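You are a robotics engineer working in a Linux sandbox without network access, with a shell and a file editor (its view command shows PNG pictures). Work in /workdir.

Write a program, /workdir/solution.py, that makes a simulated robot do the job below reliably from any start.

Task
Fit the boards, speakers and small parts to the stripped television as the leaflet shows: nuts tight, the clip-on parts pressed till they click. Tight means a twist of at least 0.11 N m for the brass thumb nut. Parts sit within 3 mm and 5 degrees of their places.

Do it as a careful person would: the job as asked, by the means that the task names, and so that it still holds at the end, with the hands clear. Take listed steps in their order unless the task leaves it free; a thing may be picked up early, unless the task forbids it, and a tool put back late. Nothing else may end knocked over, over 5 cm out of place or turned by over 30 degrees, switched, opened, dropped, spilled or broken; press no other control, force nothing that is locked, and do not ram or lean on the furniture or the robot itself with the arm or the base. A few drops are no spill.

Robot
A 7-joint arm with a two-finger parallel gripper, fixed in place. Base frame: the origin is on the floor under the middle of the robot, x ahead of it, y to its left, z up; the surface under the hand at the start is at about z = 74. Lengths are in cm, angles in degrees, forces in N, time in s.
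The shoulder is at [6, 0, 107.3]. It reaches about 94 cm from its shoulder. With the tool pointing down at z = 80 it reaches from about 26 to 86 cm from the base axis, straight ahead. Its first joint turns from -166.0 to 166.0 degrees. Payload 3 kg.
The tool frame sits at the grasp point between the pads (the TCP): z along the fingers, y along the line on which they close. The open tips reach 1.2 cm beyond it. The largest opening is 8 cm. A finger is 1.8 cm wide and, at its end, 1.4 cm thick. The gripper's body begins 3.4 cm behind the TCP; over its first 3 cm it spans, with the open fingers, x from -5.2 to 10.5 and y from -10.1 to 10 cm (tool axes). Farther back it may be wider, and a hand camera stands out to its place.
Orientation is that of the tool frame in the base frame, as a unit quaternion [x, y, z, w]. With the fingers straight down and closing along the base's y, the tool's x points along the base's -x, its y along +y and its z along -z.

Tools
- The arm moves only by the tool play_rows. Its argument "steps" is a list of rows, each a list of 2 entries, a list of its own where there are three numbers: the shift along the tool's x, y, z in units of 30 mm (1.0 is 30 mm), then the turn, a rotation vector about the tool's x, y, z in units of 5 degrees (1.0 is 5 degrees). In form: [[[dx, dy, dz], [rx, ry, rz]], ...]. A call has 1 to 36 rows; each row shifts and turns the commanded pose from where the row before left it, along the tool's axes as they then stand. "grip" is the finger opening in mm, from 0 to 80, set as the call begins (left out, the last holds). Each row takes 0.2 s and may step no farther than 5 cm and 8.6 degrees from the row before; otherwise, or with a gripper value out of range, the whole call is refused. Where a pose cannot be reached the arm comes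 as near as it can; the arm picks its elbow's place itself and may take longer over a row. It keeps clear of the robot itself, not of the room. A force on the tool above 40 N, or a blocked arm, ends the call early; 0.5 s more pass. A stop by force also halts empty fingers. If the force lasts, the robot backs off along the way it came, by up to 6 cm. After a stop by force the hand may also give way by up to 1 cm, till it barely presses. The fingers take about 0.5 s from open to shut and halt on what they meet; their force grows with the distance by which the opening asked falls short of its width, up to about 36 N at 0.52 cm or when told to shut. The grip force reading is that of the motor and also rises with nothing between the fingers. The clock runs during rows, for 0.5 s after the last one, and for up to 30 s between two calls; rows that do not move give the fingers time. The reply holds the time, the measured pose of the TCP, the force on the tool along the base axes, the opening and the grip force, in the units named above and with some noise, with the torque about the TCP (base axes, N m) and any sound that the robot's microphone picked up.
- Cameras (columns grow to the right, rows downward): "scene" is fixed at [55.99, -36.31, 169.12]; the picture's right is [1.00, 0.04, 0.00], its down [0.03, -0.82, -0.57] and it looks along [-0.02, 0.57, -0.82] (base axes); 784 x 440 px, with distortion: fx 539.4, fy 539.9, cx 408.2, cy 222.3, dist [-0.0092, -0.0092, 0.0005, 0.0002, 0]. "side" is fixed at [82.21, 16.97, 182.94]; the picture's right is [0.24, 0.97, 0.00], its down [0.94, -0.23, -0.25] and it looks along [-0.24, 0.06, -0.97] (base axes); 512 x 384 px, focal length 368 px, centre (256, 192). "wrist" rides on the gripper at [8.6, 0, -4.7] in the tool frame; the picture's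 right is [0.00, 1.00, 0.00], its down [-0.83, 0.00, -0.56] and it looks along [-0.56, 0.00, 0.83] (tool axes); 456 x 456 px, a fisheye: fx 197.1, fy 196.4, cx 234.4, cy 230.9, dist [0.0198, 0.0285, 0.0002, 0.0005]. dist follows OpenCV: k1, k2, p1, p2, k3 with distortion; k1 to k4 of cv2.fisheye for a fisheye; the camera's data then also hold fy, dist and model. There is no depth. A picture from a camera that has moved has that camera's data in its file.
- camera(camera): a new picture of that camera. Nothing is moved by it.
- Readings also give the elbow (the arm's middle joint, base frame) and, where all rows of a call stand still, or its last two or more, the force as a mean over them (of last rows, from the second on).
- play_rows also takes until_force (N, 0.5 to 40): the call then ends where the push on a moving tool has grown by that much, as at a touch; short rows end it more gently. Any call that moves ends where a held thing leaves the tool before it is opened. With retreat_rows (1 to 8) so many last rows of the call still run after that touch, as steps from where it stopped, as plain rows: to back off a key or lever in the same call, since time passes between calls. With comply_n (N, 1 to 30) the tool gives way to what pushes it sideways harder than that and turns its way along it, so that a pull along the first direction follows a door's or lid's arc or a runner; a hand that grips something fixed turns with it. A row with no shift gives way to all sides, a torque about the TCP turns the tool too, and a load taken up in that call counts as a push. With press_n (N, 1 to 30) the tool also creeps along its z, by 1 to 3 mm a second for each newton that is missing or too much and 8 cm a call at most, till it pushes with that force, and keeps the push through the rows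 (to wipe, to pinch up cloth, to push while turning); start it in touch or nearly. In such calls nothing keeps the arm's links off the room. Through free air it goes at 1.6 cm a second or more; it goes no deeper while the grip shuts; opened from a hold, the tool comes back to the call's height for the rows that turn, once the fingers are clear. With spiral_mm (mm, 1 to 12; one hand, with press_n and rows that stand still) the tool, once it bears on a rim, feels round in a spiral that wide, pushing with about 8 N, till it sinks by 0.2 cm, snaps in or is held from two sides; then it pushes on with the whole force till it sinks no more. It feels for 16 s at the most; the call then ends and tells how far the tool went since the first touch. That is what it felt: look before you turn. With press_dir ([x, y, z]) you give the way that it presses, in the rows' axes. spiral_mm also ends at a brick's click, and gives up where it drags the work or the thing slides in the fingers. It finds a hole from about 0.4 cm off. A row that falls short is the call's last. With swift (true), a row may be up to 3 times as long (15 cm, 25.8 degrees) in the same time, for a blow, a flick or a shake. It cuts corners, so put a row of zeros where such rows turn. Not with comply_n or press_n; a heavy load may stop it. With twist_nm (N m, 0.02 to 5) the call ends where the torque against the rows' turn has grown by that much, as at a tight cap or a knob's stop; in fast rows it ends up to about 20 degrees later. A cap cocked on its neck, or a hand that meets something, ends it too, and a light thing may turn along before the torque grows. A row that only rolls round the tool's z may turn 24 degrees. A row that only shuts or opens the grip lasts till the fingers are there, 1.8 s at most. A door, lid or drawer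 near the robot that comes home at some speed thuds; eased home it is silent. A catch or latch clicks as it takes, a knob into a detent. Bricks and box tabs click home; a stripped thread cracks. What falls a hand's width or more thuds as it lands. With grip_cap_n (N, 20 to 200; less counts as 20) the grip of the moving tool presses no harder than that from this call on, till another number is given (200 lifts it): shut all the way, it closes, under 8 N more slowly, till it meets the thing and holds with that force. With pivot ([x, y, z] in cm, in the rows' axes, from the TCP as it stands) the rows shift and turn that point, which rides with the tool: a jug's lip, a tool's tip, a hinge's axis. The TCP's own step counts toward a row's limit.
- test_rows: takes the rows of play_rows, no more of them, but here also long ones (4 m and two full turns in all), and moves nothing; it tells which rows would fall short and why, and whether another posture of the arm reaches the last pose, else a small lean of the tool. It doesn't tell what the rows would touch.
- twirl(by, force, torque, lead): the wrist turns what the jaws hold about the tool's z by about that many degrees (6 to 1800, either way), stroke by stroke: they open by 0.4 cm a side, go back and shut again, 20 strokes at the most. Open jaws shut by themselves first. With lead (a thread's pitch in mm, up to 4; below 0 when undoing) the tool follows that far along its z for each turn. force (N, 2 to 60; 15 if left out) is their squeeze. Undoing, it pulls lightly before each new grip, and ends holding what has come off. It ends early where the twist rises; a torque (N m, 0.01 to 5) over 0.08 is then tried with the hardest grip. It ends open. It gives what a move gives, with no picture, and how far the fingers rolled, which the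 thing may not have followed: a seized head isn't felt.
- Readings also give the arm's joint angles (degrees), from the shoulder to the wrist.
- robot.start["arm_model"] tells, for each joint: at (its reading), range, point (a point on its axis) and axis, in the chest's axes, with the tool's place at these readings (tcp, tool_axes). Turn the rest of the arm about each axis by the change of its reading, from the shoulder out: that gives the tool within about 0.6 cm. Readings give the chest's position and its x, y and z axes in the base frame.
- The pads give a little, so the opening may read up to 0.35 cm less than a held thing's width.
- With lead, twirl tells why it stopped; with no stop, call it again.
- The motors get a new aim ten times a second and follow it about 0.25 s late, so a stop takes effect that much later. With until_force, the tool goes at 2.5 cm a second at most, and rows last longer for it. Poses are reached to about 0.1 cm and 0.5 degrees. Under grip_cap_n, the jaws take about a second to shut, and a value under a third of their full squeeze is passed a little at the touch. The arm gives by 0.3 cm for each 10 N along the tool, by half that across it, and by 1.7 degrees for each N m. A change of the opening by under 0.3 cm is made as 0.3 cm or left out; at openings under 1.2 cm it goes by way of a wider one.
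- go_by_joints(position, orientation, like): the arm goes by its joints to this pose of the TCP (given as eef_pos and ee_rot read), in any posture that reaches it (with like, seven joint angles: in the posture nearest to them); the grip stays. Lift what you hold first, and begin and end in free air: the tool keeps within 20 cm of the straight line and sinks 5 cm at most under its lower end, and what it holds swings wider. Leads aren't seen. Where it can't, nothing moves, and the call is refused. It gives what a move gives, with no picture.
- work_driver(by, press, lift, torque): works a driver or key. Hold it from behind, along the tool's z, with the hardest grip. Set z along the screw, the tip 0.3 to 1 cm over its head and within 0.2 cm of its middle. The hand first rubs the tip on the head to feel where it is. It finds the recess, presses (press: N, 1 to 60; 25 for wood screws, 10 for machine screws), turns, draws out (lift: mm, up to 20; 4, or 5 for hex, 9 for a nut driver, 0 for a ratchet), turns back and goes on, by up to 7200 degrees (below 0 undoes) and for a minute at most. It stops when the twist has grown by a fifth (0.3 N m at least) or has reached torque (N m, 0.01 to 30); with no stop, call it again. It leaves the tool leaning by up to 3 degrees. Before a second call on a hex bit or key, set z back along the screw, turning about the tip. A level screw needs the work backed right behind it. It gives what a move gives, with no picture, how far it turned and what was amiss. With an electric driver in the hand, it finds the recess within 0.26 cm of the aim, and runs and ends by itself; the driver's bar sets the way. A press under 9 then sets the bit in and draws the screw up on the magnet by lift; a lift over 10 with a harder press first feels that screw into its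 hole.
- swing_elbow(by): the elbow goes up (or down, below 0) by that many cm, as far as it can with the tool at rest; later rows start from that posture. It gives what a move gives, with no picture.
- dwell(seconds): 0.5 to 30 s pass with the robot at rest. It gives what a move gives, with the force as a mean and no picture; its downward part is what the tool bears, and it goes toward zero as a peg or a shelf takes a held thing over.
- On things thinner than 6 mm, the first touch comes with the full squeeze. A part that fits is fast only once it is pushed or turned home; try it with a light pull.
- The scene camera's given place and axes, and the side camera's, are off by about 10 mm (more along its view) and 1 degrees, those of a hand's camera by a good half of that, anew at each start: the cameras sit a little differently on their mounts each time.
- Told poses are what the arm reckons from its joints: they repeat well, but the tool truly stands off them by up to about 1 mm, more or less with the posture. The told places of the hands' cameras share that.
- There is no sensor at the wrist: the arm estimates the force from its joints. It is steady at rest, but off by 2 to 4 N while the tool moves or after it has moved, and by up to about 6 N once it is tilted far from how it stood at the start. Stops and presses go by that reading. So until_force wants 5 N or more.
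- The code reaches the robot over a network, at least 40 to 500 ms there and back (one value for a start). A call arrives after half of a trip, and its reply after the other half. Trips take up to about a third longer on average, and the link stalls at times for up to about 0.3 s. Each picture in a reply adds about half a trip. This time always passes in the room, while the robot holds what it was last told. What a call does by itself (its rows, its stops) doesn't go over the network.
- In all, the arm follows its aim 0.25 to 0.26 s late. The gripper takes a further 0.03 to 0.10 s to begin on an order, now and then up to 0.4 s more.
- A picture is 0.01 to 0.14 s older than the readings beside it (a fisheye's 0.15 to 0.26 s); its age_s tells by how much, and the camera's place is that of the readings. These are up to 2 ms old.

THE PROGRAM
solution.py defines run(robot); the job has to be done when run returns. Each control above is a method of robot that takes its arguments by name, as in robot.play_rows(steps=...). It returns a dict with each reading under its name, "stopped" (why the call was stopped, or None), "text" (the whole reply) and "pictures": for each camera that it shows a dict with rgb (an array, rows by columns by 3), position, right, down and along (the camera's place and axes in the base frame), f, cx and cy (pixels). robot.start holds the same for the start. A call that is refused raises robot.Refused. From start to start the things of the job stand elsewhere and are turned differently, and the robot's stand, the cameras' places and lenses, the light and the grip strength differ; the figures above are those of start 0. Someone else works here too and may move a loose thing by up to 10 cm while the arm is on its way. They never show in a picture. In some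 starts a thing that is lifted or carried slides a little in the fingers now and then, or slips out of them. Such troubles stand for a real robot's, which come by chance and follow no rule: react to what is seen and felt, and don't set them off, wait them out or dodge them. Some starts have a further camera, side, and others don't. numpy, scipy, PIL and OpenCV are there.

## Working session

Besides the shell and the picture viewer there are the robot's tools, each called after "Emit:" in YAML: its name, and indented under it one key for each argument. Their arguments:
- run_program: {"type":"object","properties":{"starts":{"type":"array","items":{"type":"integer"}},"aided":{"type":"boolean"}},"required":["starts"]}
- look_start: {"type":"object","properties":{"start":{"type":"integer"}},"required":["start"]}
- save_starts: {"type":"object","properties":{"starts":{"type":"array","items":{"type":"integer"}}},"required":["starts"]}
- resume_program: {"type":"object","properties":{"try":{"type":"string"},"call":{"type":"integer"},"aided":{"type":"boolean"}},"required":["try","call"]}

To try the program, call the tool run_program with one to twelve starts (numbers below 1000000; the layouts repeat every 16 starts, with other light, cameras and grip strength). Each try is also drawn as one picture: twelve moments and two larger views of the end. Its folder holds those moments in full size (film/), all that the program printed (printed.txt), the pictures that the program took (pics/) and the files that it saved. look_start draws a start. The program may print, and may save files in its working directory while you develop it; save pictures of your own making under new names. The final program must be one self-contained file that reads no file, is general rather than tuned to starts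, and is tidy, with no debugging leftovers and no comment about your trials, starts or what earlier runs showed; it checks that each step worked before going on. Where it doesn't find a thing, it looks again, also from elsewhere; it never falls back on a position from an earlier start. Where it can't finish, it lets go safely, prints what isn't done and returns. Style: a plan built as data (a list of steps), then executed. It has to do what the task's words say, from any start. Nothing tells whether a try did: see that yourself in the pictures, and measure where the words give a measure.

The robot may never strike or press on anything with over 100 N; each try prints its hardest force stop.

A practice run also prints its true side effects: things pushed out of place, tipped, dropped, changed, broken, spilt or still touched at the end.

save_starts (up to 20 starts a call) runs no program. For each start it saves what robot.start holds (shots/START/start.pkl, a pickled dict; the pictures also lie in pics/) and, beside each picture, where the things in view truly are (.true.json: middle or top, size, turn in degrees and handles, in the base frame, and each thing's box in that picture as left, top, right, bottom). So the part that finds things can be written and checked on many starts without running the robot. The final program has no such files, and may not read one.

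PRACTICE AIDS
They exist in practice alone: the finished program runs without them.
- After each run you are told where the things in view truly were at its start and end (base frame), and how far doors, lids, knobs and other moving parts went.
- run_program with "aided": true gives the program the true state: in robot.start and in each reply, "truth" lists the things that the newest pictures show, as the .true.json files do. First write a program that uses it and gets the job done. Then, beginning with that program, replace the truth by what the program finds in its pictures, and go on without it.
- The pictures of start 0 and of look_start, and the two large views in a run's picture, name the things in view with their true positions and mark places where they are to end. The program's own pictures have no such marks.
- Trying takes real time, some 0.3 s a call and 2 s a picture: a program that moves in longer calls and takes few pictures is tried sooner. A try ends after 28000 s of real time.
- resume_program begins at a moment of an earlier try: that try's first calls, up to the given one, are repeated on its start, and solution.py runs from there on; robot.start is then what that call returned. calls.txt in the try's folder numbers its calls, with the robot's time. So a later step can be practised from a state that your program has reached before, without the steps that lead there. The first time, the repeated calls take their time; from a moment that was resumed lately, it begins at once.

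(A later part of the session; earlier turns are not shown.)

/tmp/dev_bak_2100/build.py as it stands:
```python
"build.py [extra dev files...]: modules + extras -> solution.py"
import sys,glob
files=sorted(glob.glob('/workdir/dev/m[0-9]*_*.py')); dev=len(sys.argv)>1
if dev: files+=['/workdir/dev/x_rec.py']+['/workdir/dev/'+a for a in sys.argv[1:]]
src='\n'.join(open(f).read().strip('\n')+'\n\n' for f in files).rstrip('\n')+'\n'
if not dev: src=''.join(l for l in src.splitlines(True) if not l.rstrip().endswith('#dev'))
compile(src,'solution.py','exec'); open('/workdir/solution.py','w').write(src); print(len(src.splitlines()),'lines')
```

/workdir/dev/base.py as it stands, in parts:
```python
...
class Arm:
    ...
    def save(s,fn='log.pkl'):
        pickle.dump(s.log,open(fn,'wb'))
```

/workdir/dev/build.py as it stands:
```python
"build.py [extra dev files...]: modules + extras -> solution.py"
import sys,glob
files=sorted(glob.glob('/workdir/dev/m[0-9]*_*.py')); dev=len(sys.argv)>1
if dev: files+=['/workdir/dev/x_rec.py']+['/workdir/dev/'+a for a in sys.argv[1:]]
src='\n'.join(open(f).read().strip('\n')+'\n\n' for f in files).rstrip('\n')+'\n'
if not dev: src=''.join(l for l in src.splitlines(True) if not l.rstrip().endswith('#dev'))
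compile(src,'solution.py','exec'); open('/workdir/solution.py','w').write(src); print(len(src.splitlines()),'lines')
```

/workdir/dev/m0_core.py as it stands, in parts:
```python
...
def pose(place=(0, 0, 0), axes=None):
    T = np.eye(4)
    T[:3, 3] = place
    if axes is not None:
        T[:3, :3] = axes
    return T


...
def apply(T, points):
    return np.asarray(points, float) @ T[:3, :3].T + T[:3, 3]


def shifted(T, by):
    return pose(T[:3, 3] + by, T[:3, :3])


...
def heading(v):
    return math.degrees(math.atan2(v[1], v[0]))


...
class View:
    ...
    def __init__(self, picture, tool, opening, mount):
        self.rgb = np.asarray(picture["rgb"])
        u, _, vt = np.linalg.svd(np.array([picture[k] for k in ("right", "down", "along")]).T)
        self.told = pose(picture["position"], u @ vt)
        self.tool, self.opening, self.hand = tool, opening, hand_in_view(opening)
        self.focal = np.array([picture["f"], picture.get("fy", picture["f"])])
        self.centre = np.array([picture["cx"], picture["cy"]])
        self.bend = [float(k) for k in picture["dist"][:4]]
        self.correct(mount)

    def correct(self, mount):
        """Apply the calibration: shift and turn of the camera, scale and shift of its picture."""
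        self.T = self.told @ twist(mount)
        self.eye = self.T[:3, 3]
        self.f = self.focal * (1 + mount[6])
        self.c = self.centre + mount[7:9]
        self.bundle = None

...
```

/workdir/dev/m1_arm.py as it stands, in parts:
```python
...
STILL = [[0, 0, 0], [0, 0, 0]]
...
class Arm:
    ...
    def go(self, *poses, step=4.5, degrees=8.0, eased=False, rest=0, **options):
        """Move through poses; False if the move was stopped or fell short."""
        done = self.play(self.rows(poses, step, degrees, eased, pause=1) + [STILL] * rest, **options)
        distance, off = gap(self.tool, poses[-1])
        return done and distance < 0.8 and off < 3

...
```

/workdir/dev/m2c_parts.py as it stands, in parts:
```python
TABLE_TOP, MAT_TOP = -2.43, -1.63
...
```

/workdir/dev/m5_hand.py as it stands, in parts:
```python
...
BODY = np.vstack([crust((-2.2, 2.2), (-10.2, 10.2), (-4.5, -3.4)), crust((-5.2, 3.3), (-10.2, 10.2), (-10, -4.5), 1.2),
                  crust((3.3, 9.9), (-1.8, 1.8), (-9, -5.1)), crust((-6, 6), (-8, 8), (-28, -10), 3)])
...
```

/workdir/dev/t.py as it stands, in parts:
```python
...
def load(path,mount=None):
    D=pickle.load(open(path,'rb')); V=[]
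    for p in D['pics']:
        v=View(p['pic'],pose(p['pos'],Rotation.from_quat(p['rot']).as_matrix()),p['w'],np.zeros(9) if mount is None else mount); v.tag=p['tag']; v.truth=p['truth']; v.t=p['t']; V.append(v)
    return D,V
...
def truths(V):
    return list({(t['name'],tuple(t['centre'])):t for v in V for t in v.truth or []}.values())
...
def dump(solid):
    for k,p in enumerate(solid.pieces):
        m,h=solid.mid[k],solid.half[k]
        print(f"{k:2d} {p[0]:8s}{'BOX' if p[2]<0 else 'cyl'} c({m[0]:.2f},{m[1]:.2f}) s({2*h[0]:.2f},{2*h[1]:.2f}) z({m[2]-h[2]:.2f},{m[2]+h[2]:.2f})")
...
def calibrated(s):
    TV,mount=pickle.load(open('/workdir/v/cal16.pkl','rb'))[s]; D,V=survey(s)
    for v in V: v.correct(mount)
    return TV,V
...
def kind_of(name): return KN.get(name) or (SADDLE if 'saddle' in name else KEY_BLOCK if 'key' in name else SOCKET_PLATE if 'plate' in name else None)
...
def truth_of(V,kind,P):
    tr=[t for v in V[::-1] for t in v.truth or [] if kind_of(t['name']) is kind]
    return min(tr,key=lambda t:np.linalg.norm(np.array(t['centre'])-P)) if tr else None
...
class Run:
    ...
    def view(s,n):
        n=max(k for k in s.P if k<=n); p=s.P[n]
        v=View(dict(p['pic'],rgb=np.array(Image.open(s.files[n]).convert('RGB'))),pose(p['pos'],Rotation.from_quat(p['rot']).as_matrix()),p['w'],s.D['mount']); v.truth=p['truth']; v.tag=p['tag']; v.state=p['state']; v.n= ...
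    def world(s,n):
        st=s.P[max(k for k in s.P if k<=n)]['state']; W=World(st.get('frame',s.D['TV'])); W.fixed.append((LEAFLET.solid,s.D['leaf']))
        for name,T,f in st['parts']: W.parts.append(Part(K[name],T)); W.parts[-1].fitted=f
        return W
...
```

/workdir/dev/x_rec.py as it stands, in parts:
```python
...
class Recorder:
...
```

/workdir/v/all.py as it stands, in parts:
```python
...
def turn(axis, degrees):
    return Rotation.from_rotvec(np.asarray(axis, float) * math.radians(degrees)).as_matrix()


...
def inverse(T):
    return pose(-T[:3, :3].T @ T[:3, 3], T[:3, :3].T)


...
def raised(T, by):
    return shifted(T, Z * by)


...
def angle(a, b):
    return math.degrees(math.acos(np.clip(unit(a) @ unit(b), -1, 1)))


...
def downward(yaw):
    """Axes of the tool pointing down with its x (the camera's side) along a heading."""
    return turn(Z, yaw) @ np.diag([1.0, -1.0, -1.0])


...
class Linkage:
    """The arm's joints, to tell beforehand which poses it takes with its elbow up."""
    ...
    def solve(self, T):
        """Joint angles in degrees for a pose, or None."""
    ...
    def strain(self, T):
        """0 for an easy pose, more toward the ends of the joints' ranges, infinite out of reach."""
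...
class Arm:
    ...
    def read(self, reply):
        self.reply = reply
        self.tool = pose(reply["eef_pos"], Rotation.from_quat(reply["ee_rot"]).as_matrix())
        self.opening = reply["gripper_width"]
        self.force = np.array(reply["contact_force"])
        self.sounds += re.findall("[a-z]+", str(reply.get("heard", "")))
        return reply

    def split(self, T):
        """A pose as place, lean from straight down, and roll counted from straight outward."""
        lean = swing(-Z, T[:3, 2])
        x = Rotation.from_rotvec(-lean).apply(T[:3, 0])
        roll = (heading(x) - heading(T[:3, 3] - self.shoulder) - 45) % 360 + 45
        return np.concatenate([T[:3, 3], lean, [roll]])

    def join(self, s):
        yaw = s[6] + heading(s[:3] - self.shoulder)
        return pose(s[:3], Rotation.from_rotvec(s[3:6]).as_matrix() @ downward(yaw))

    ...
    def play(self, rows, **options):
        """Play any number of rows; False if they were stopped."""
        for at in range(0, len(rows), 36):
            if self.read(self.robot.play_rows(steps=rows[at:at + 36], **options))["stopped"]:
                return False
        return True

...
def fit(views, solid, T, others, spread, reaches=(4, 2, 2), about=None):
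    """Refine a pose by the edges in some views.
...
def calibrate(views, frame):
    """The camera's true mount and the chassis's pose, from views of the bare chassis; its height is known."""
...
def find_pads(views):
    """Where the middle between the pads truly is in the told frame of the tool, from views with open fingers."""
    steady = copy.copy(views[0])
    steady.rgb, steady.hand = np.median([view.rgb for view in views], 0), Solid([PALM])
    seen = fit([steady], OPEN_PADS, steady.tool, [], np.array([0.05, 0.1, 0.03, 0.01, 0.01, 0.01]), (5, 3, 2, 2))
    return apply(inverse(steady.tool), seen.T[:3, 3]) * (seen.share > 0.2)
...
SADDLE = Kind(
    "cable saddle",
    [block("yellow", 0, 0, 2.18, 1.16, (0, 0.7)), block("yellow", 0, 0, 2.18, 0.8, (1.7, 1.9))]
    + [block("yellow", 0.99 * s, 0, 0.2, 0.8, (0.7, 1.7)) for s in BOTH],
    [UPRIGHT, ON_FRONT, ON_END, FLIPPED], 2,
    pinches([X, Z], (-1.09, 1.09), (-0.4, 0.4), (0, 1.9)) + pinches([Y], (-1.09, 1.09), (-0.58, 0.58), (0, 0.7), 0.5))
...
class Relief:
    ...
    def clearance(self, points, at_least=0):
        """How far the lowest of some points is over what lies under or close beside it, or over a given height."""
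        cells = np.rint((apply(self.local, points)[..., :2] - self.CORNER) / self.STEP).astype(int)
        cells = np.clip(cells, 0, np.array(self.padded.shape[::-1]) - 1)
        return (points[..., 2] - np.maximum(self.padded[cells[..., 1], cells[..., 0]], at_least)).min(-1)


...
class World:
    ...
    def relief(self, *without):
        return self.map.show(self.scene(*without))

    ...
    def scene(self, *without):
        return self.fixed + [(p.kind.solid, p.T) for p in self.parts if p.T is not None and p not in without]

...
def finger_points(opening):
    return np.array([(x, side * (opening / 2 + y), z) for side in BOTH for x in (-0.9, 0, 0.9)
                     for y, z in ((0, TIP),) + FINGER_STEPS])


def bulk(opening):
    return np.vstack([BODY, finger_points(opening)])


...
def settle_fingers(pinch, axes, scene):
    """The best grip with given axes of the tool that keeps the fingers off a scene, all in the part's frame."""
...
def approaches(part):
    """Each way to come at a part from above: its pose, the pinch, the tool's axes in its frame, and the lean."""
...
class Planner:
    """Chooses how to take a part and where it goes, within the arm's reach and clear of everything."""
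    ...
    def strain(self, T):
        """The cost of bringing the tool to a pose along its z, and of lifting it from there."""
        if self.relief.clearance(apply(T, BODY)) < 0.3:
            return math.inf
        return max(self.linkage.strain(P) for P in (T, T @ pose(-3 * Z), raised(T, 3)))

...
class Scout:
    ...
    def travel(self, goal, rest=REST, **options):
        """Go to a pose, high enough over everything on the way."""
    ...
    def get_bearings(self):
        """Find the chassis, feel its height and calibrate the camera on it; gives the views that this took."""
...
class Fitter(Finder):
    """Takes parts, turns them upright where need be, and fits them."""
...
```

```bash
cd /workdir; export OMP_NUM_THREADS=1 OPENBLAS_NUM_THREADS=1; sed -i 's/self.told = pose(picture\["position"\], u @ vt)/self.told = pose(apply(tool, CAMERA), u @ vt)/' dev/m0_core.py; cat > /tmp/a.py <<'E'
exec(open('/workdir/dev/t.py').read())
out={}
for name in sys.argv[1:]:
    R=Run(name); ns=sorted(R.P); V=[R.view(n) for n in ns[1:12]]
    sets=[]
    tags=[R.P[n]['tag'] for n in ns]
    for tag in sorted({t for t in tags if t!=''}):
        k=[n for n in ns if R.P[n]['tag']==tag]
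        if len(k)<5: continue
        sets.append((tag,k[:3],k[3]))
    for v in V: v.correct(np.zeros(9))
    mount,TV,mis=calibrate(V,R.D['TV']); pickle.dump((mount,TV),open(f'/workdir/v/cal_{name}.pkl','wb'))
    print(name,'pads',find_pads(V).round(2),'mount',mount.round(3))
    R.D['mount']=mount; rows=[]
    for tag,k,kp in sets:
        W=R.world(kp); vs=[R.view(n) for n in k]; vp=R.view(kp)
        p=min([p for p in W.parts if p.T is not None and not p.fitted],key=lambda p:np.linalg.norm(p.centre-apply(vp.tool,(0,0,3.5))))
        if np.linalg.norm(p.centre-apply(vp.tool,(0,0,3.5)))>4 or vp.state['held'] is not None: continue
        f=fit(vs,p.kind.solid,shifted(p.T,TV[:3,3]-R.D['TV'][:3,3]),W.scene(p),np.array([.2]*3+[3]*3),(4,2,2))
        g=fit([vp],p.kind.solid,f.T,W.scene(p),np.array([.2,.2,.001,.01,.01,1]),about=pose(p.centre))
        c=apply(f.T,p.kind.solid.centre); d=(apply(g.T,p.kind.solid.centre)-c)@vp.tool[:3,:3]; t=truth_of(vs,p.kind,c)
        e=c-t['centre'] if t and np.linalg.norm(c-t['centre'])<.5 else np.full(3,np.nan)
        rows.append(np.r_[f.share,d[:2],e])
    rows=np.array(rows); print(f'   mis {mis:.3f} share {rows[:,0].mean():.3f} prepick mean',rows[:,1:3].mean(0).round(2),'rms',np.sqrt((rows[:,1:3]**2).mean(0)).round(2),'err',np.nanmean(rows[:,3:],0).round(2),np.nanstd(rows[:,3:],0).round(2),(TV[:3,3]-R.D['TV'][:3,3]).round(2),flush=True)
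E
(python /tmp/a.py 017_start9 017_start3 014_start1 014_start5 > /tmp/o1 2>&1 &  python /tmp/a.py 017_start12 017_start5 017_start1 014_start3 > /tmp/o2 2>&1; wait; cat /tmp/o1 /tmp/o2| sed 's/  */ /g; s/\[ /[/g; s/ \]/]/g')
```

```text
017_start9 pads [-0.02 -0.03 -0.] mount [-0.039 0.363 1.469 0.013 0.001 -0.011 0.001 -1.021 -1.044]
 mis 0.344 share 0.519 prepick mean [-0.02 -0.04] rms [0.07 0.05] err [0.06 -0.03 0.04] [0.03 0.03 0.04] [0.05 0.09 -0.]
017_start3 pads [-0.01 0. -0.] mount [-0.291 0.276 -0.909 -0.007 0.001 -0. 0.003 -1.198 -0.358]
 mis 0.284 share 0.523 prepick mean [-0. 0.] rms [0.03 0.02] err [0.01 0.02 0.05] [0.02 0.04 0.03] [0.13 -0.05 0.]
014_start1 pads [0.01 -0. -0.04] mount [-0.153 0.336 -0.99 -0.002 0.004 0.004 0.003 -0.593 -0.245]
 mis 0.282 share 0.545 prepick mean [-0.02 -0.] rms [0.05 0.02] err [0.01 -0.04 0.03] [0.02 0.03 0.03] [0.07 -0.03 -0.]
014_start5 pads [-0.04 -0. 0.] mount [0.22 0.354 0.053 0.001 0.006 0.001 0.002 -1.45 -0.265]
 mis 0.285 share 0.495 prepick mean [0.02 -0.01] rms [0.06 0.03] err [0. 0.02 0.05] [0.03 0.03 0.04] [-0.02 0.12 -0.]
017_start12 pads [0.03 0. 0.01] mount [0.414 -0.074 -0.201 -0.001 -0.003 0.002 0.003 -0.987 -0.979]
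 mis 0.306 share 0.535 prepick mean [0. -0.02] rms [0.03 0.03] err [0.04 -0.05 0.08] [0.03 0.03 0.03] [-0.07 -0.07 -0.]
017_start5 pads [-0.06 0.02 0.01] mount [0.244 0.359 0.067 0.002 0.008 0.001 0.002 -1.033 -0.387]
 mis 0.283 share 0.558 prepick mean [0.01 -0.] rms [0.07 0.02] err [-0. 0.04 0.06] [0.04 0.02 0.03] [-0.02 0.12 -0.]
017_start1 pads [0. 0.02 -0.02] mount [-0.141 0.323 -0.953 -0.001 0.004 0.004 0.002 -0.477 -0.616]
 mis 0.278 share 0.536 prepick mean [0. 0.01] rms [0.03 0.01] err [0.01 -0.04 0.02] [0.02 0.02 0.02] [0.08 -0.04 -0.]
014_start3 pads [-0.03 0.01 -0.01] mount [-0.271 0.295 -0.902 -0.007 0.003 -0.001 0.003 -0.656 -0.233]
 mis 0.285 share 0.552 prepick mean [-0.02 0.] rms [0.03 0.02] err [0.01 0.03 0.06] [0.03 0.03 0.04] [0.13 -0.03 -0.]
```

```bash
cd /workdir; export OMP_NUM_THREADS=1 OPENBLAS_NUM_THREADS=1; cp /tmp/dev_bak_2100/{m3_find.py,m2_solid.py,m3b_search.py} dev/; sed -i 's/self.tool, self.opening, self.hand = tool, opening, hand_in_view(opening)/self.tool, self.opening = tool, opening/; /^import copy$/d' dev/m0_core.py; cat dev/c_plan.py; cat > /tmp/a.py <<'E'
exec(open('/workdir/dev/t.py').read())
for s in range(16):
    TV,V=calibrated(s); tr={}
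    for t in truths(V): tr[t['name'],tuple(np.round(t['centre']))]=t
    o=[]
    for t in tr.values():
        k=kind_of(t['name'])
        if k is None: continue
        r=np.linalg.norm(np.array(t['centre'][:2])-(6,0))
        if t['tilt']>10 or r>74 or r<34: o.append(f"{k.name.split()[-1][:6] if 'board' not in k.name else k.name[:6]}:{t['tilt']}@{r:.0f}")
    print(s,f'TV r{np.linalg.norm(TV[:2,3]-(6,0)):.0f} rel{(heading(TV[:3,1])-heading(TV[:3,3]-(6,0,0))+180)%360-180:.0f}',' '.join(sorted(o)))
print(sorted({t['name'] for t in truths(V)}))
E
python /tmp/a.py
```

```text
exec(open('/workdir/dev/t.py').read())
from multiprocessing import Pool
for k in ALLK: k.aspects
ORDER=[(SPACER,(x,y,0)) for x,y in STUDS]+[(MAIN_BOARD,(10,1.4,1.2))]+[(NUT,(x,y,1.36)) for x,y in STUDS]+[(SOCKET_PLATE,(18.6,1.4,0)),(HEAT_SINK,(9.2,2.2,1.47)),(INLET,(-17,-5.5,0)),(SUPPLY_BOARD,(-12.8,2.2,.92)),(TIMING_BOARD,(-2,5.2,.4)),(SHIELD,(-2,5.2,0)),(SPEAKER,(-12,-10.4,0)),(SPEAKER,(12,-10.4,0)),(SADDLE,(-7,-5.8,0)),(SADDLE,(-.5,-4,0)),(KEY_BLOCK,(0,-10.6,0))]
def desc(T,g):
    A=T@g.G
    return f"ax{'XYZ'[g.pinch.axis.argmax()]} w{g.pinch.width:.1f} o{g.opening:.1f} G{g.G[:3,3].round(1)} sl{angle(g.G[:3,2],-Z):.0f} tilt{angle(A[:3,2],-Z):.0f} c{g.cost:.2f}"
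def one(path):
    W,V=inspected(path); s=int(path.split('start')[1]); L=Linkage(pickle.load(open(f'/workdir/shots/{s%16}/start.pkl','rb')))
    ok=dict(pickle.load(open(path+'/ident.pkl','rb'))); out=[path]
    for i,p in enumerate(W.parts): p.T=ok.get(i)
    for kind,at in ORDER:
        c=[p for p in W.parts if p.kind is kind and p.T is not None and not p.fitted]
        if not c: out.append(kind.name+' none'); continue
        p=c[0]; seat=W.frame@pose(at); t=time.time(); line=f"{kind.name[:12]:12s} r{np.linalg.norm((p.centre-L.shoulder)[:2]):.0f} t{angle(p.T[:3,2],Z):.0f}"
        for k in range(4):
            P=Planner(W,L,p); f=P.to_seat(seat,STEEP)
            if f: line+=f" | seat {desc(*f[:2])} ={f.cost:.2f}"; break
            f=P.to_bench(seat[:3,3])
            if not f: line+=' | NO'; break
            T,g,G,cost=f
            line+=f" | bench {desc(T,g)} ={cost:.2f}"
            if G is None: line+=' NOPLACE'; break
            line+=f" ->t{angle(G[:3,2],Z):.0f}"
            up=G[:3,np.argmax(abs(G[2,:3]))]; up=up*np.sign(up[2]); G=pose(G[:3,3],Rotation.from_rotvec(swing(up,Z)).as_matrix()@G[:3,:3])
            p.T=raised(G,W.frame[2,3]+MAT_TOP-apply(G,kind.skin)[:,2].min())
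        p.T=seat; p.fitted=True
        if k or not f or f.cost>1 or time.time()-t>3: out.append(line+f" {time.time()-t:.1f}s")
    return '\n'.join(out)
STEEP=25
if __name__=='__main__':
    with Pool(2) as p:
        for r in p.map(one,sorted(sum([glob.glob('runs/013_start'+a) for a in sys.argv[1:]],[])),1): print(r)
0 TV r63 rel12 inlet:90@60 main b:0@82 sink:13@78 speake:90@54 supply:9@74
1 TV r54 rel-3 inlet:90@52 main b:11@74 speake:13@46 supply:9@75
2 TV r61 rel3 inlet:90@63 main b:8@81 sink:0@75 speake:90@49 supply:0@78
3 TV r61 rel2 inlet:90@62 main b:4@84 supply:6@75
4 TV r66 rel-2 inlet:90@71 main b:9@87 nut:90@46 spacer:90@44 spacer:90@46 speake:30@51 supply:0@82 timing:0@76
5 TV r61 rel3 inlet:90@65 main b:5@81 spacer:90@41 supply:8@80
6 TV r66 rel-2 inlet:90@73 main b:8@86 supply:0@82 timing:0@76
7 TV r56 rel-2 inlet:90@71 main b:10@77 shield:0@78 spacer:90@33
8 TV r52 rel9 inlet:90@55 nut:0@34 nut:180@28 nut:90@28 spacer:0@32 spacer:0@33 spacer:90@31 speake:90@50
9 TV r56 rel3 inlet:90@64 main b:10@79 speake:0@75
10 TV r51 rel3 inlet:90@56 nut:0@30 nut:180@27 sink:20@42 spacer:0@31 spacer:0@34
11 TV r54 rel-3 inlet:90@72 nut:0@33
12 TV r57 rel8 inlet:90@54 main b:0@77
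13 TV r58 rel13 inlet:90@56 main b:8@82 nut:90@43
14 TV r66 rel2 block:90@64 inlet:90@83 main b:8@84 nut:90@45 saddle:90@56 spacer:90@44 supply:0@80
15 TV r52 rel9 inlet:90@53 main b:9@76 nut:0@28 nut:0@31 sink:12@68 spacer:0@29 spacer:0@33 spacer:0@33
['black heat sink', 'blue timing board', 'brass thumb nut', 'brown supply board', 'green main board', 'nylon spacer', 'small speaker', 'tin shield', 'white mains inlet']
```

```bash
cd /workdir; export OMP_NUM_THREADS=1 OPENBLAS_NUM_THREADS=1; ls runs/012_start*/ runs/013_start2 | tr '\n' ' '; ls shots | tr '\n' ' '; cat dev/c_find.py | head -30; python dev/lg.py 017_start12 17 17 '(pick|identify)' | cut -c1-150
```

```text
runs/012_start0/: calls.txt film film.png log.pkl pics printed.txt solution.py  runs/012_start14/: calls.txt film film.png log.pkl pics printed.txt solution.py  runs/012_start4/: calls.txt film film.png log.pkl pics printed.txt solution.py  runs/012_start8/: calls.txt film film.png log.pkl pics printed.txt solution.py  runs/013_start2: calls.txt film film.png ident.pkl log.pkl pics printed.txt solution.py 0 1 10 11 12 13 14 15 2 3 4 5 6 7 8 9 exec(open('/workdir/dev/t.py').read())
import os
from multiprocessing import Pool
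for k in ALLK: k.aspects
def one(s):
    TV,V=calibrated(s); W=World(TV); tr=truths(V); t0=time.time(); lines=[]; W.find_leaflet(V[0:6]); L=inverse(TV)@W.fixed[2][1]; pass
    for kind in ALLK:
        n=COUNT.get(kind,1); F=W.search(kind,V[0:6],n); mine=[t for t in tr if kind_of(t['name']) is kind]; txt=''
        for f in F[:n]:
            W.parts.append(Part(kind,f.T)); txt+=f' {f.share*100:.0f}'
            if mine:
                t=min(mine,key=lambda t:np.linalg.norm(f.centre-t['centre'])); e=f.centre-t['centre']; tilt=angle(f.T[:3,2],Z)
                dt=abs(tilt-t['tilt']); dt=min(dt,abs(180-tilt-t['tilt'])) if kind is SPACER else dt
                dy=(heading(f.T[:3,0])-t['yaw']+90*(kind is SOCKET_PLATE)); per=360/kind.folds if kind.folds else 1e-9; dy=(dy+per/2)%per-per/2
                if (np.linalg.norm(e)>.55 and (len(mine)==n or np.linalg.norm(e)<3)) or (np.linalg.norm(e)<3 and (dt>14 or abs(dy)>12)): txt+=f'[e{np.linalg.norm(e):.1f} t{tilt:.0f}/{t["tilt"]} y{dy:.0f}]' if np.linalg.norm(e)<3 else '[@%.0f,%.0f]'%tuple(apply(inverse(TV),f.centre)[:2])
        lines.append(f'{kind.name.split()[-1 if kind in(INLET,SPACER,NUT,SADDLE,SOCKET_PLATE,HEAT_SINK,SHIELD) else 0][:4]}{txt}'+(f'|{F[n].share*100:.0f}' if len(F)>n and F[n].share>F[n-1].share-.2 else ''))
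    print(s,f'{time.time()-t0:.0f}s','; '.join(lines),flush=True)
    return [(p.kind.name,p.T) for p in W.parts]
if __name__=='__main__':
    ss=[int(a) for a in sys.argv[1:]] or range(16)
    with Pool(2) as p: R=p.map(one,ss,1)
    if len(ss)==16: pickle.dump(R,open('v/found16.pkl','wb'))
# 017_start12
329 739 == 17 cable saddle 982
335 754 identify cable saddle .94/0.39/0.29 t98
337 761 pick axZ o2.7 G[.3 1.4 1.] sl90 tilt8 c5.29 share .00 moved [0 0 -.]
343 774 identify cable saddle .00/0.00/0.00 t97
353 797 identify cable saddle 1.04/0.45/0.41 t97
355 803 pick axX o3.4 G[0 1. 1.] sl90 tilt7 c4.08 share .59 moved [-.03 -.05 .02]
370 833 identify cable saddle 1.18/0.64/0.33 t90
372 838 pick axX o3.4 G[0 .8 .9] sl90 tilt0 c3.96 share .58 moved [0 .01 .01]
387 869 identify cable saddle 1.20/0.63/0.41 t89
389 875 pick axX o3.4 G[0 .8 .9] sl90 tilt1 c3.96 share .64 moved [0 -.01 -.]
404 906 identify cable saddle 1.21/0.63/0.42 t90
406 914 pick axX o3.4 G[0 .8 1.] sl90 tilt1 c3.96 share .59 moved [-.01 -.02 .01]
421 942 identify cable saddle 1.16/0.65/0.35 t89
423 948 pick axX o3.4 G[0 .9 1.] sl90 tilt1 c3.97 share .63 moved [-.01 .02 .02]
```

```bash
cd /workdir; python - <<'E'
from PIL import Image
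import glob
a=[Image.open(glob.glob(f'shots/{s}/pics/*scene.png')[0]).convert('RGB') for s in (10,11)]
o=Image.new('RGB',(784,880)); [o.paste(i,(0,440*k)) for k,i in enumerate(a)]; o.save('v/a.png')
E
grep -l '"scene"' dev/e*.py dev/base.py; grep -l "'scene'" dev/e*.py dev/base.py
```

```text
dev/e8.py
```

View /workdir/v/a.png

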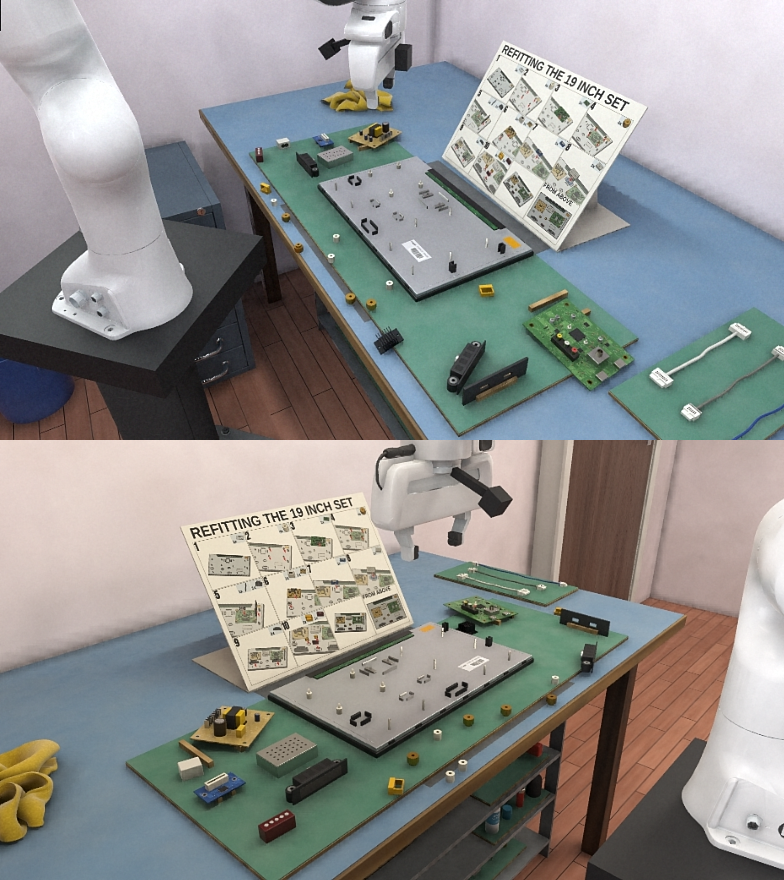

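```bash
cd /workdir; export OMP_NUM_THREADS=1 OPENBLAS_NUM_THREADS=1; cat > dev/e13.py <<'E'
def run(robot):
    R=Recorder(robot); S=R.S=Fitter(R); arm=S.arm
    S.get_bearings(); F=S.world.frame; spot=apply(F,(-57,-11,TABLE_TOP)); out=heading(spot-arm.shoulder)
    for lean in (0,-20,-28,-33,-38,-45,-55,30,40,45,50,55,60,70):
        axes=downward(out+(180 if lean<=0 else 0))@turn(Y,lean)
        T=pose(spot+Z*(1.2-apply(pose(axes=axes),bulk(3))[:,2].min()),axes)
        try: S.travel(T,rest=2,grip=20)
        except Trouble as e: print(lean,e); continue
        arm.go(pose(spot-Z*.2,axes),step=.12,until_force=6); arm.play([STILL]*2)
        print(lean,round(angle(arm.tool[:3,2],-Z),1),'h',round(arm.tool[2,3]-spot[2],2),'model',round(-apply(pose(axes=axes),BODY)[:,2].min(),2),'tips',round(-apply(pose(axes=axes),finger_points(2))[:,2].min(),2),arm.force,np.array(arm.reply['moment'])@arm.tool[:3,:3])
        arm.go(raised(arm.tool,3))
    R.save()
E
python dev/build.py e13.py
```

```text
1701 lines
```

Emit:
run_program:
  starts: [10]
  aided: true

```text
start 10: the program ran to its end; ended at 158 s after 80 calls; force stops 0; side effects: none; picture: runs/018_start10/film.png
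truly, at the start (base frame, cm): nylon spacer middle [44.6, 12.8, 75.4], turned 39.0 degrees; nylon spacer middle [31.0, 23.1, 75.4], turned 147.0 degrees; nylon spacer middle [32.3, 17.2, 75.4], turned -62.0 degrees; nylon spacer middle [13.4, 32.7, 74.6], turned 36.0 degrees; green main board middle [76.0, 7.8, 76.3], turned -40.0 degrees; blue timing board middle [13.6, 60.2, 76.3], turned -45.0 degrees; brass thumb nut middle [24.8, 19.5, 74.7], turned -119.0 degrees; brass thumb nut middle [18.4, 27.8, 74.7], turned -154.0 degrees; brass thumb nut middle [39.0, 8.5, 74.7], turned -69.0 degrees; brass thumb nut middle [43.1, 7.2, 75.5], turned 99.0 degrees; black heat sink middle [47.7, 0.8, 75.5], turned 41.0 degrees; brown supply board middle [25.2, 66.4, 77.1], turned -112.0 degrees; tin shield middle [19.6, 53.0, 75.8], turned -126.0 degrees; small speaker middle [14.9, 48.1, 76.0], turned -45.0 degrees; small speaker middle [60.0, -1.4, 76.0], turned 75.0 degrees; white mains inlet middle [4.7, 56.3, 75.7], turned 44.0 degrees
truly, at the end (base frame, cm): nylon spacer middle [44.6, 12.8, 75.4], turned 39.0 degrees; nylon spacer middle [31.0, 23.1, 75.4], turned 147.0 degrees; nylon spacer middle [32.3, 17.2, 75.4], turned -62.0 degrees; nylon spacer middle [13.4, 32.7, 74.6], turned 36.0 degrees; green main board middle [76.0, 7.8, 76.3], turned -40.0 degrees; blue timing board middle [13.6, 60.2, 76.3], turned -45.0 degrees; brass thumb nut middle [24.8, 19.5, 74.7], turned -119.0 degrees; brass thumb nut middle [18.4, 27.8, 74.7], turned -154.0 degrees; brass thumb nut middle [39.0, 8.5, 74.7], turned -69.0 degrees; brass thumb nut middle [43.1, 7.2, 75.5], turned 99.0 degrees; black heat sink middle [47.7, 0.8, 75.5], turned 41.0 degrees; brown supply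 board middle [25.2, 66.4, 77.1], turned -112.0 degrees; tin shield middle [19.6, 53.0, 75.8], turned -126.0 degrees; small speaker middle [14.9, 48.1, 76.0], turned -45.0 degrees; small speaker middle [60.0, -1.4, 76.0], turned 75.0 degrees; white mains inlet middle [4.7, 56.3, 75.7], turned 44.0 degrees
0 0.0 h 1.23 model -3.4 tips 1.2 [-0.2  0.9  0.6] [ 0.03 -0.02 -0.14]
-20 20.1 h 1.49 model -1.41 tips 1.44 [-0.2 -0.2  1.3] [ 0.04  0.05 -0.11]
-28 28.2 h 1.51 model 0.14 tips 1.48 [ 0.7 -0.2  0.7] [-0.23  0.04 -0.07]
-33 33.0 h 1.53 model 1.11 tips 1.5 [-0.1 -0.6  1.2] [-0.04  0.03 -0.08]
-38 37.8 h 1.98 model 2.08 tips 1.5 [ 0.3 -0.8  2.1] [-0.06  0.11  0.03]
-45 44.7 h 3.24 model 3.39 tips 1.48 [-0.8 -0.8 -0.1] [-0.05  0.03 -0.03]
-55 the arm did not get where it was sent (out of reach)
30 30.0 h 1.53 model -1.3 tips 1.49 [-0.2  0.   0.9] [ 0.07  0.05 -0.04]
40 40.0 h 1.52 model -0.1 tips 1.5 [-0.8 -0.1  2. ] [-0.04 -0.21 -0.14]
45 45.0 h 1.51 model 0.49 tips 1.48 [-0.9 -0.4  2.1] [-0.05 -0.14 -0.06]
50 50.0 h 1.49 model 1.09 tips 1.46 [-0.3 -1.1 -0.1] [ 0.04  0.12 -0.1 ]
55 55.0 h 1.71 model 1.68 tips 1.43 [-0.4  0.5  1.9] [ 0.13 -0.14  0.03]
60 the arm did not get where it was sent (out of reach)
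70 the arm did not get where it was sent (out of reach)
```

```bash
cd /workdir; export OMP_NUM_THREADS=1 OPENBLAS_NUM_THREADS=1; cat > /tmp/a.py <<'E'
exec(open('/workdir/dev/t.py').read())
st=pickle.load(open('/workdir/shots/12/start.pkl','rb')); L=Linkage(st); print(np.degrees(L.limits).round())
R=Run('017_start12'); W=R.world(389); v=R.view(389)
p=min([p for p in W.parts if p.kind is SADDLE],key=lambda p:np.linalg.norm(p.centre-v.tool[:3,3]))
out=p.centre-L.shoulder; print('r',np.linalg.norm(out[:2]),'top rel',heading(p.T[:3,2])-heading(out),apply(inverse(W.frame),p.centre))
P=Planner(W,L,p)
for T,pinch,axes,lean in approaches(p):
    if axes[2,2]<-.5 and pinch.axis[0] and T[2,1]>0:
        scene=[(solid,inverse(T)@Q) for solid,Q in P.scene+[(p.kind.solid,T)]]
        g=settle_fingers(pinch,axes,scene); A=T@(g.G if g else pose(pinch.mid,axes)); j=L.solve(A)
        print(lean,g and (g.G[:3,3].round(1),round(g.cost,2)),'body',P.relief.clearance(apply(A,BODY)).round(2),'strain',round(L.strain(A),2),j is not None and j.round())
print('strain map: rows r, cols direction of the wrist from the part (0=outward)')
for lean in (-33,46):
  for r in (30,38,46,54,62,70,78,86):
    row=[]
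    for d in range(0,360,30):
        axes=downward(d+(0 if lean<0 else 180))@turn(Y,lean); assert (turn(Z,d)@X)@axes[:,2]<0 or print('sign')
        row.append(L.strain(pose((6+r,0,76.5),axes)))
    print(lean,r,' '.join(f'{x:4.1f}' for x in row))
E
python /tmp/a.py
```

```text
[[-164.  164.]
 [ -99.   99.]
 [-164.  164.]
 [   6.  174.]
 [-164.  164.]
 [ -33.  179.]
 [-209.  119.]]
r 52.73846512952336 top rel -4.476190244980295 [-25.417  -6.723  -1.028]
-33 (array([0. , 1.1, 1.3]), np.float64(0.8)) body -0.55 strain 0.0 [  64.   43.   -0.  101.    2.   68. -178.]
33 (array([0. , 1.1, 1.3]), np.float64(0.8)) body -2.2 strain 0.0 [ 64.  43.  -0. 101.   2.  68.   2.]
41 (array([0. , 1.2, 1.4]), np.float64(0.92)) body -3.15 strain 0.0 [64. 48.  0. 92.  2. 80.  2.]
46 (array([0. , 1.1, 1.6]), np.float64(0.96)) body -3.76 strain 0.0 [63. 52.  0. 86.  2. 87.  2.]
50 (array([0. , 1.1, 1.4]), np.float64(0.96)) body -4.26 strain 0.0 [63. 55. -0. 82.  3. 93.  2.]
strain map: rows r, cols direction of the wrist from the part (0=outward)
-33 30  0.0  0.4  inf  inf  inf  inf  inf  inf  inf  0.6  0.3  0.1
-33 38  0.0  0.4  inf  inf  inf  inf  inf  inf  inf  0.5  0.1  0.0
-33 46  0.0  0.5  inf  inf  inf  inf  inf  inf  0.8  0.4  0.0  0.0
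-33 54  0.0  0.6  inf  inf  inf  inf  0.9  inf  0.8  0.2  0.0  0.0
-33 62  0.0  0.7  inf  inf  inf  inf  0.5  inf  0.7  0.0  0.0  0.0
-33 70  inf  inf  inf  inf  inf  1.7  0.1  1.4  0.5  0.0  0.0  inf
-33 78  inf  inf  inf  inf  0.6  1.0  0.0  1.0  0.2  0.5  inf  inf
-33 86  inf  inf  inf  inf  inf  0.6  0.0  0.6  inf  inf  inf  inf
46 30  0.0  0.0  0.0  0.1  inf  inf  inf  inf  inf  0.1  0.0  0.0
46 38  0.0  0.0  0.0  0.0  inf  inf  inf  inf  inf  0.0  0.0  0.0
46 46  0.0  0.0  0.0  0.0  inf  inf  inf  inf  inf  0.0  0.0  0.0
46 54  0.0  0.0  0.0  0.0  0.3  inf  inf  inf  0.3  0.0  0.0  0.0
46 62  0.7  0.0  0.0  0.0  0.3  inf  inf  inf  0.3  0.0  0.0  0.0
46 70  inf  inf  1.4  0.0  0.3  inf  0.9  inf  0.3  0.0  1.4  inf
46 78  inf  inf  inf  inf  0.1  1.2  0.4  inf  0.1  inf  inf  inf
46 86  inf  inf  inf  inf  inf  0.9  0.0  inf  inf  inf  inf  inf
```

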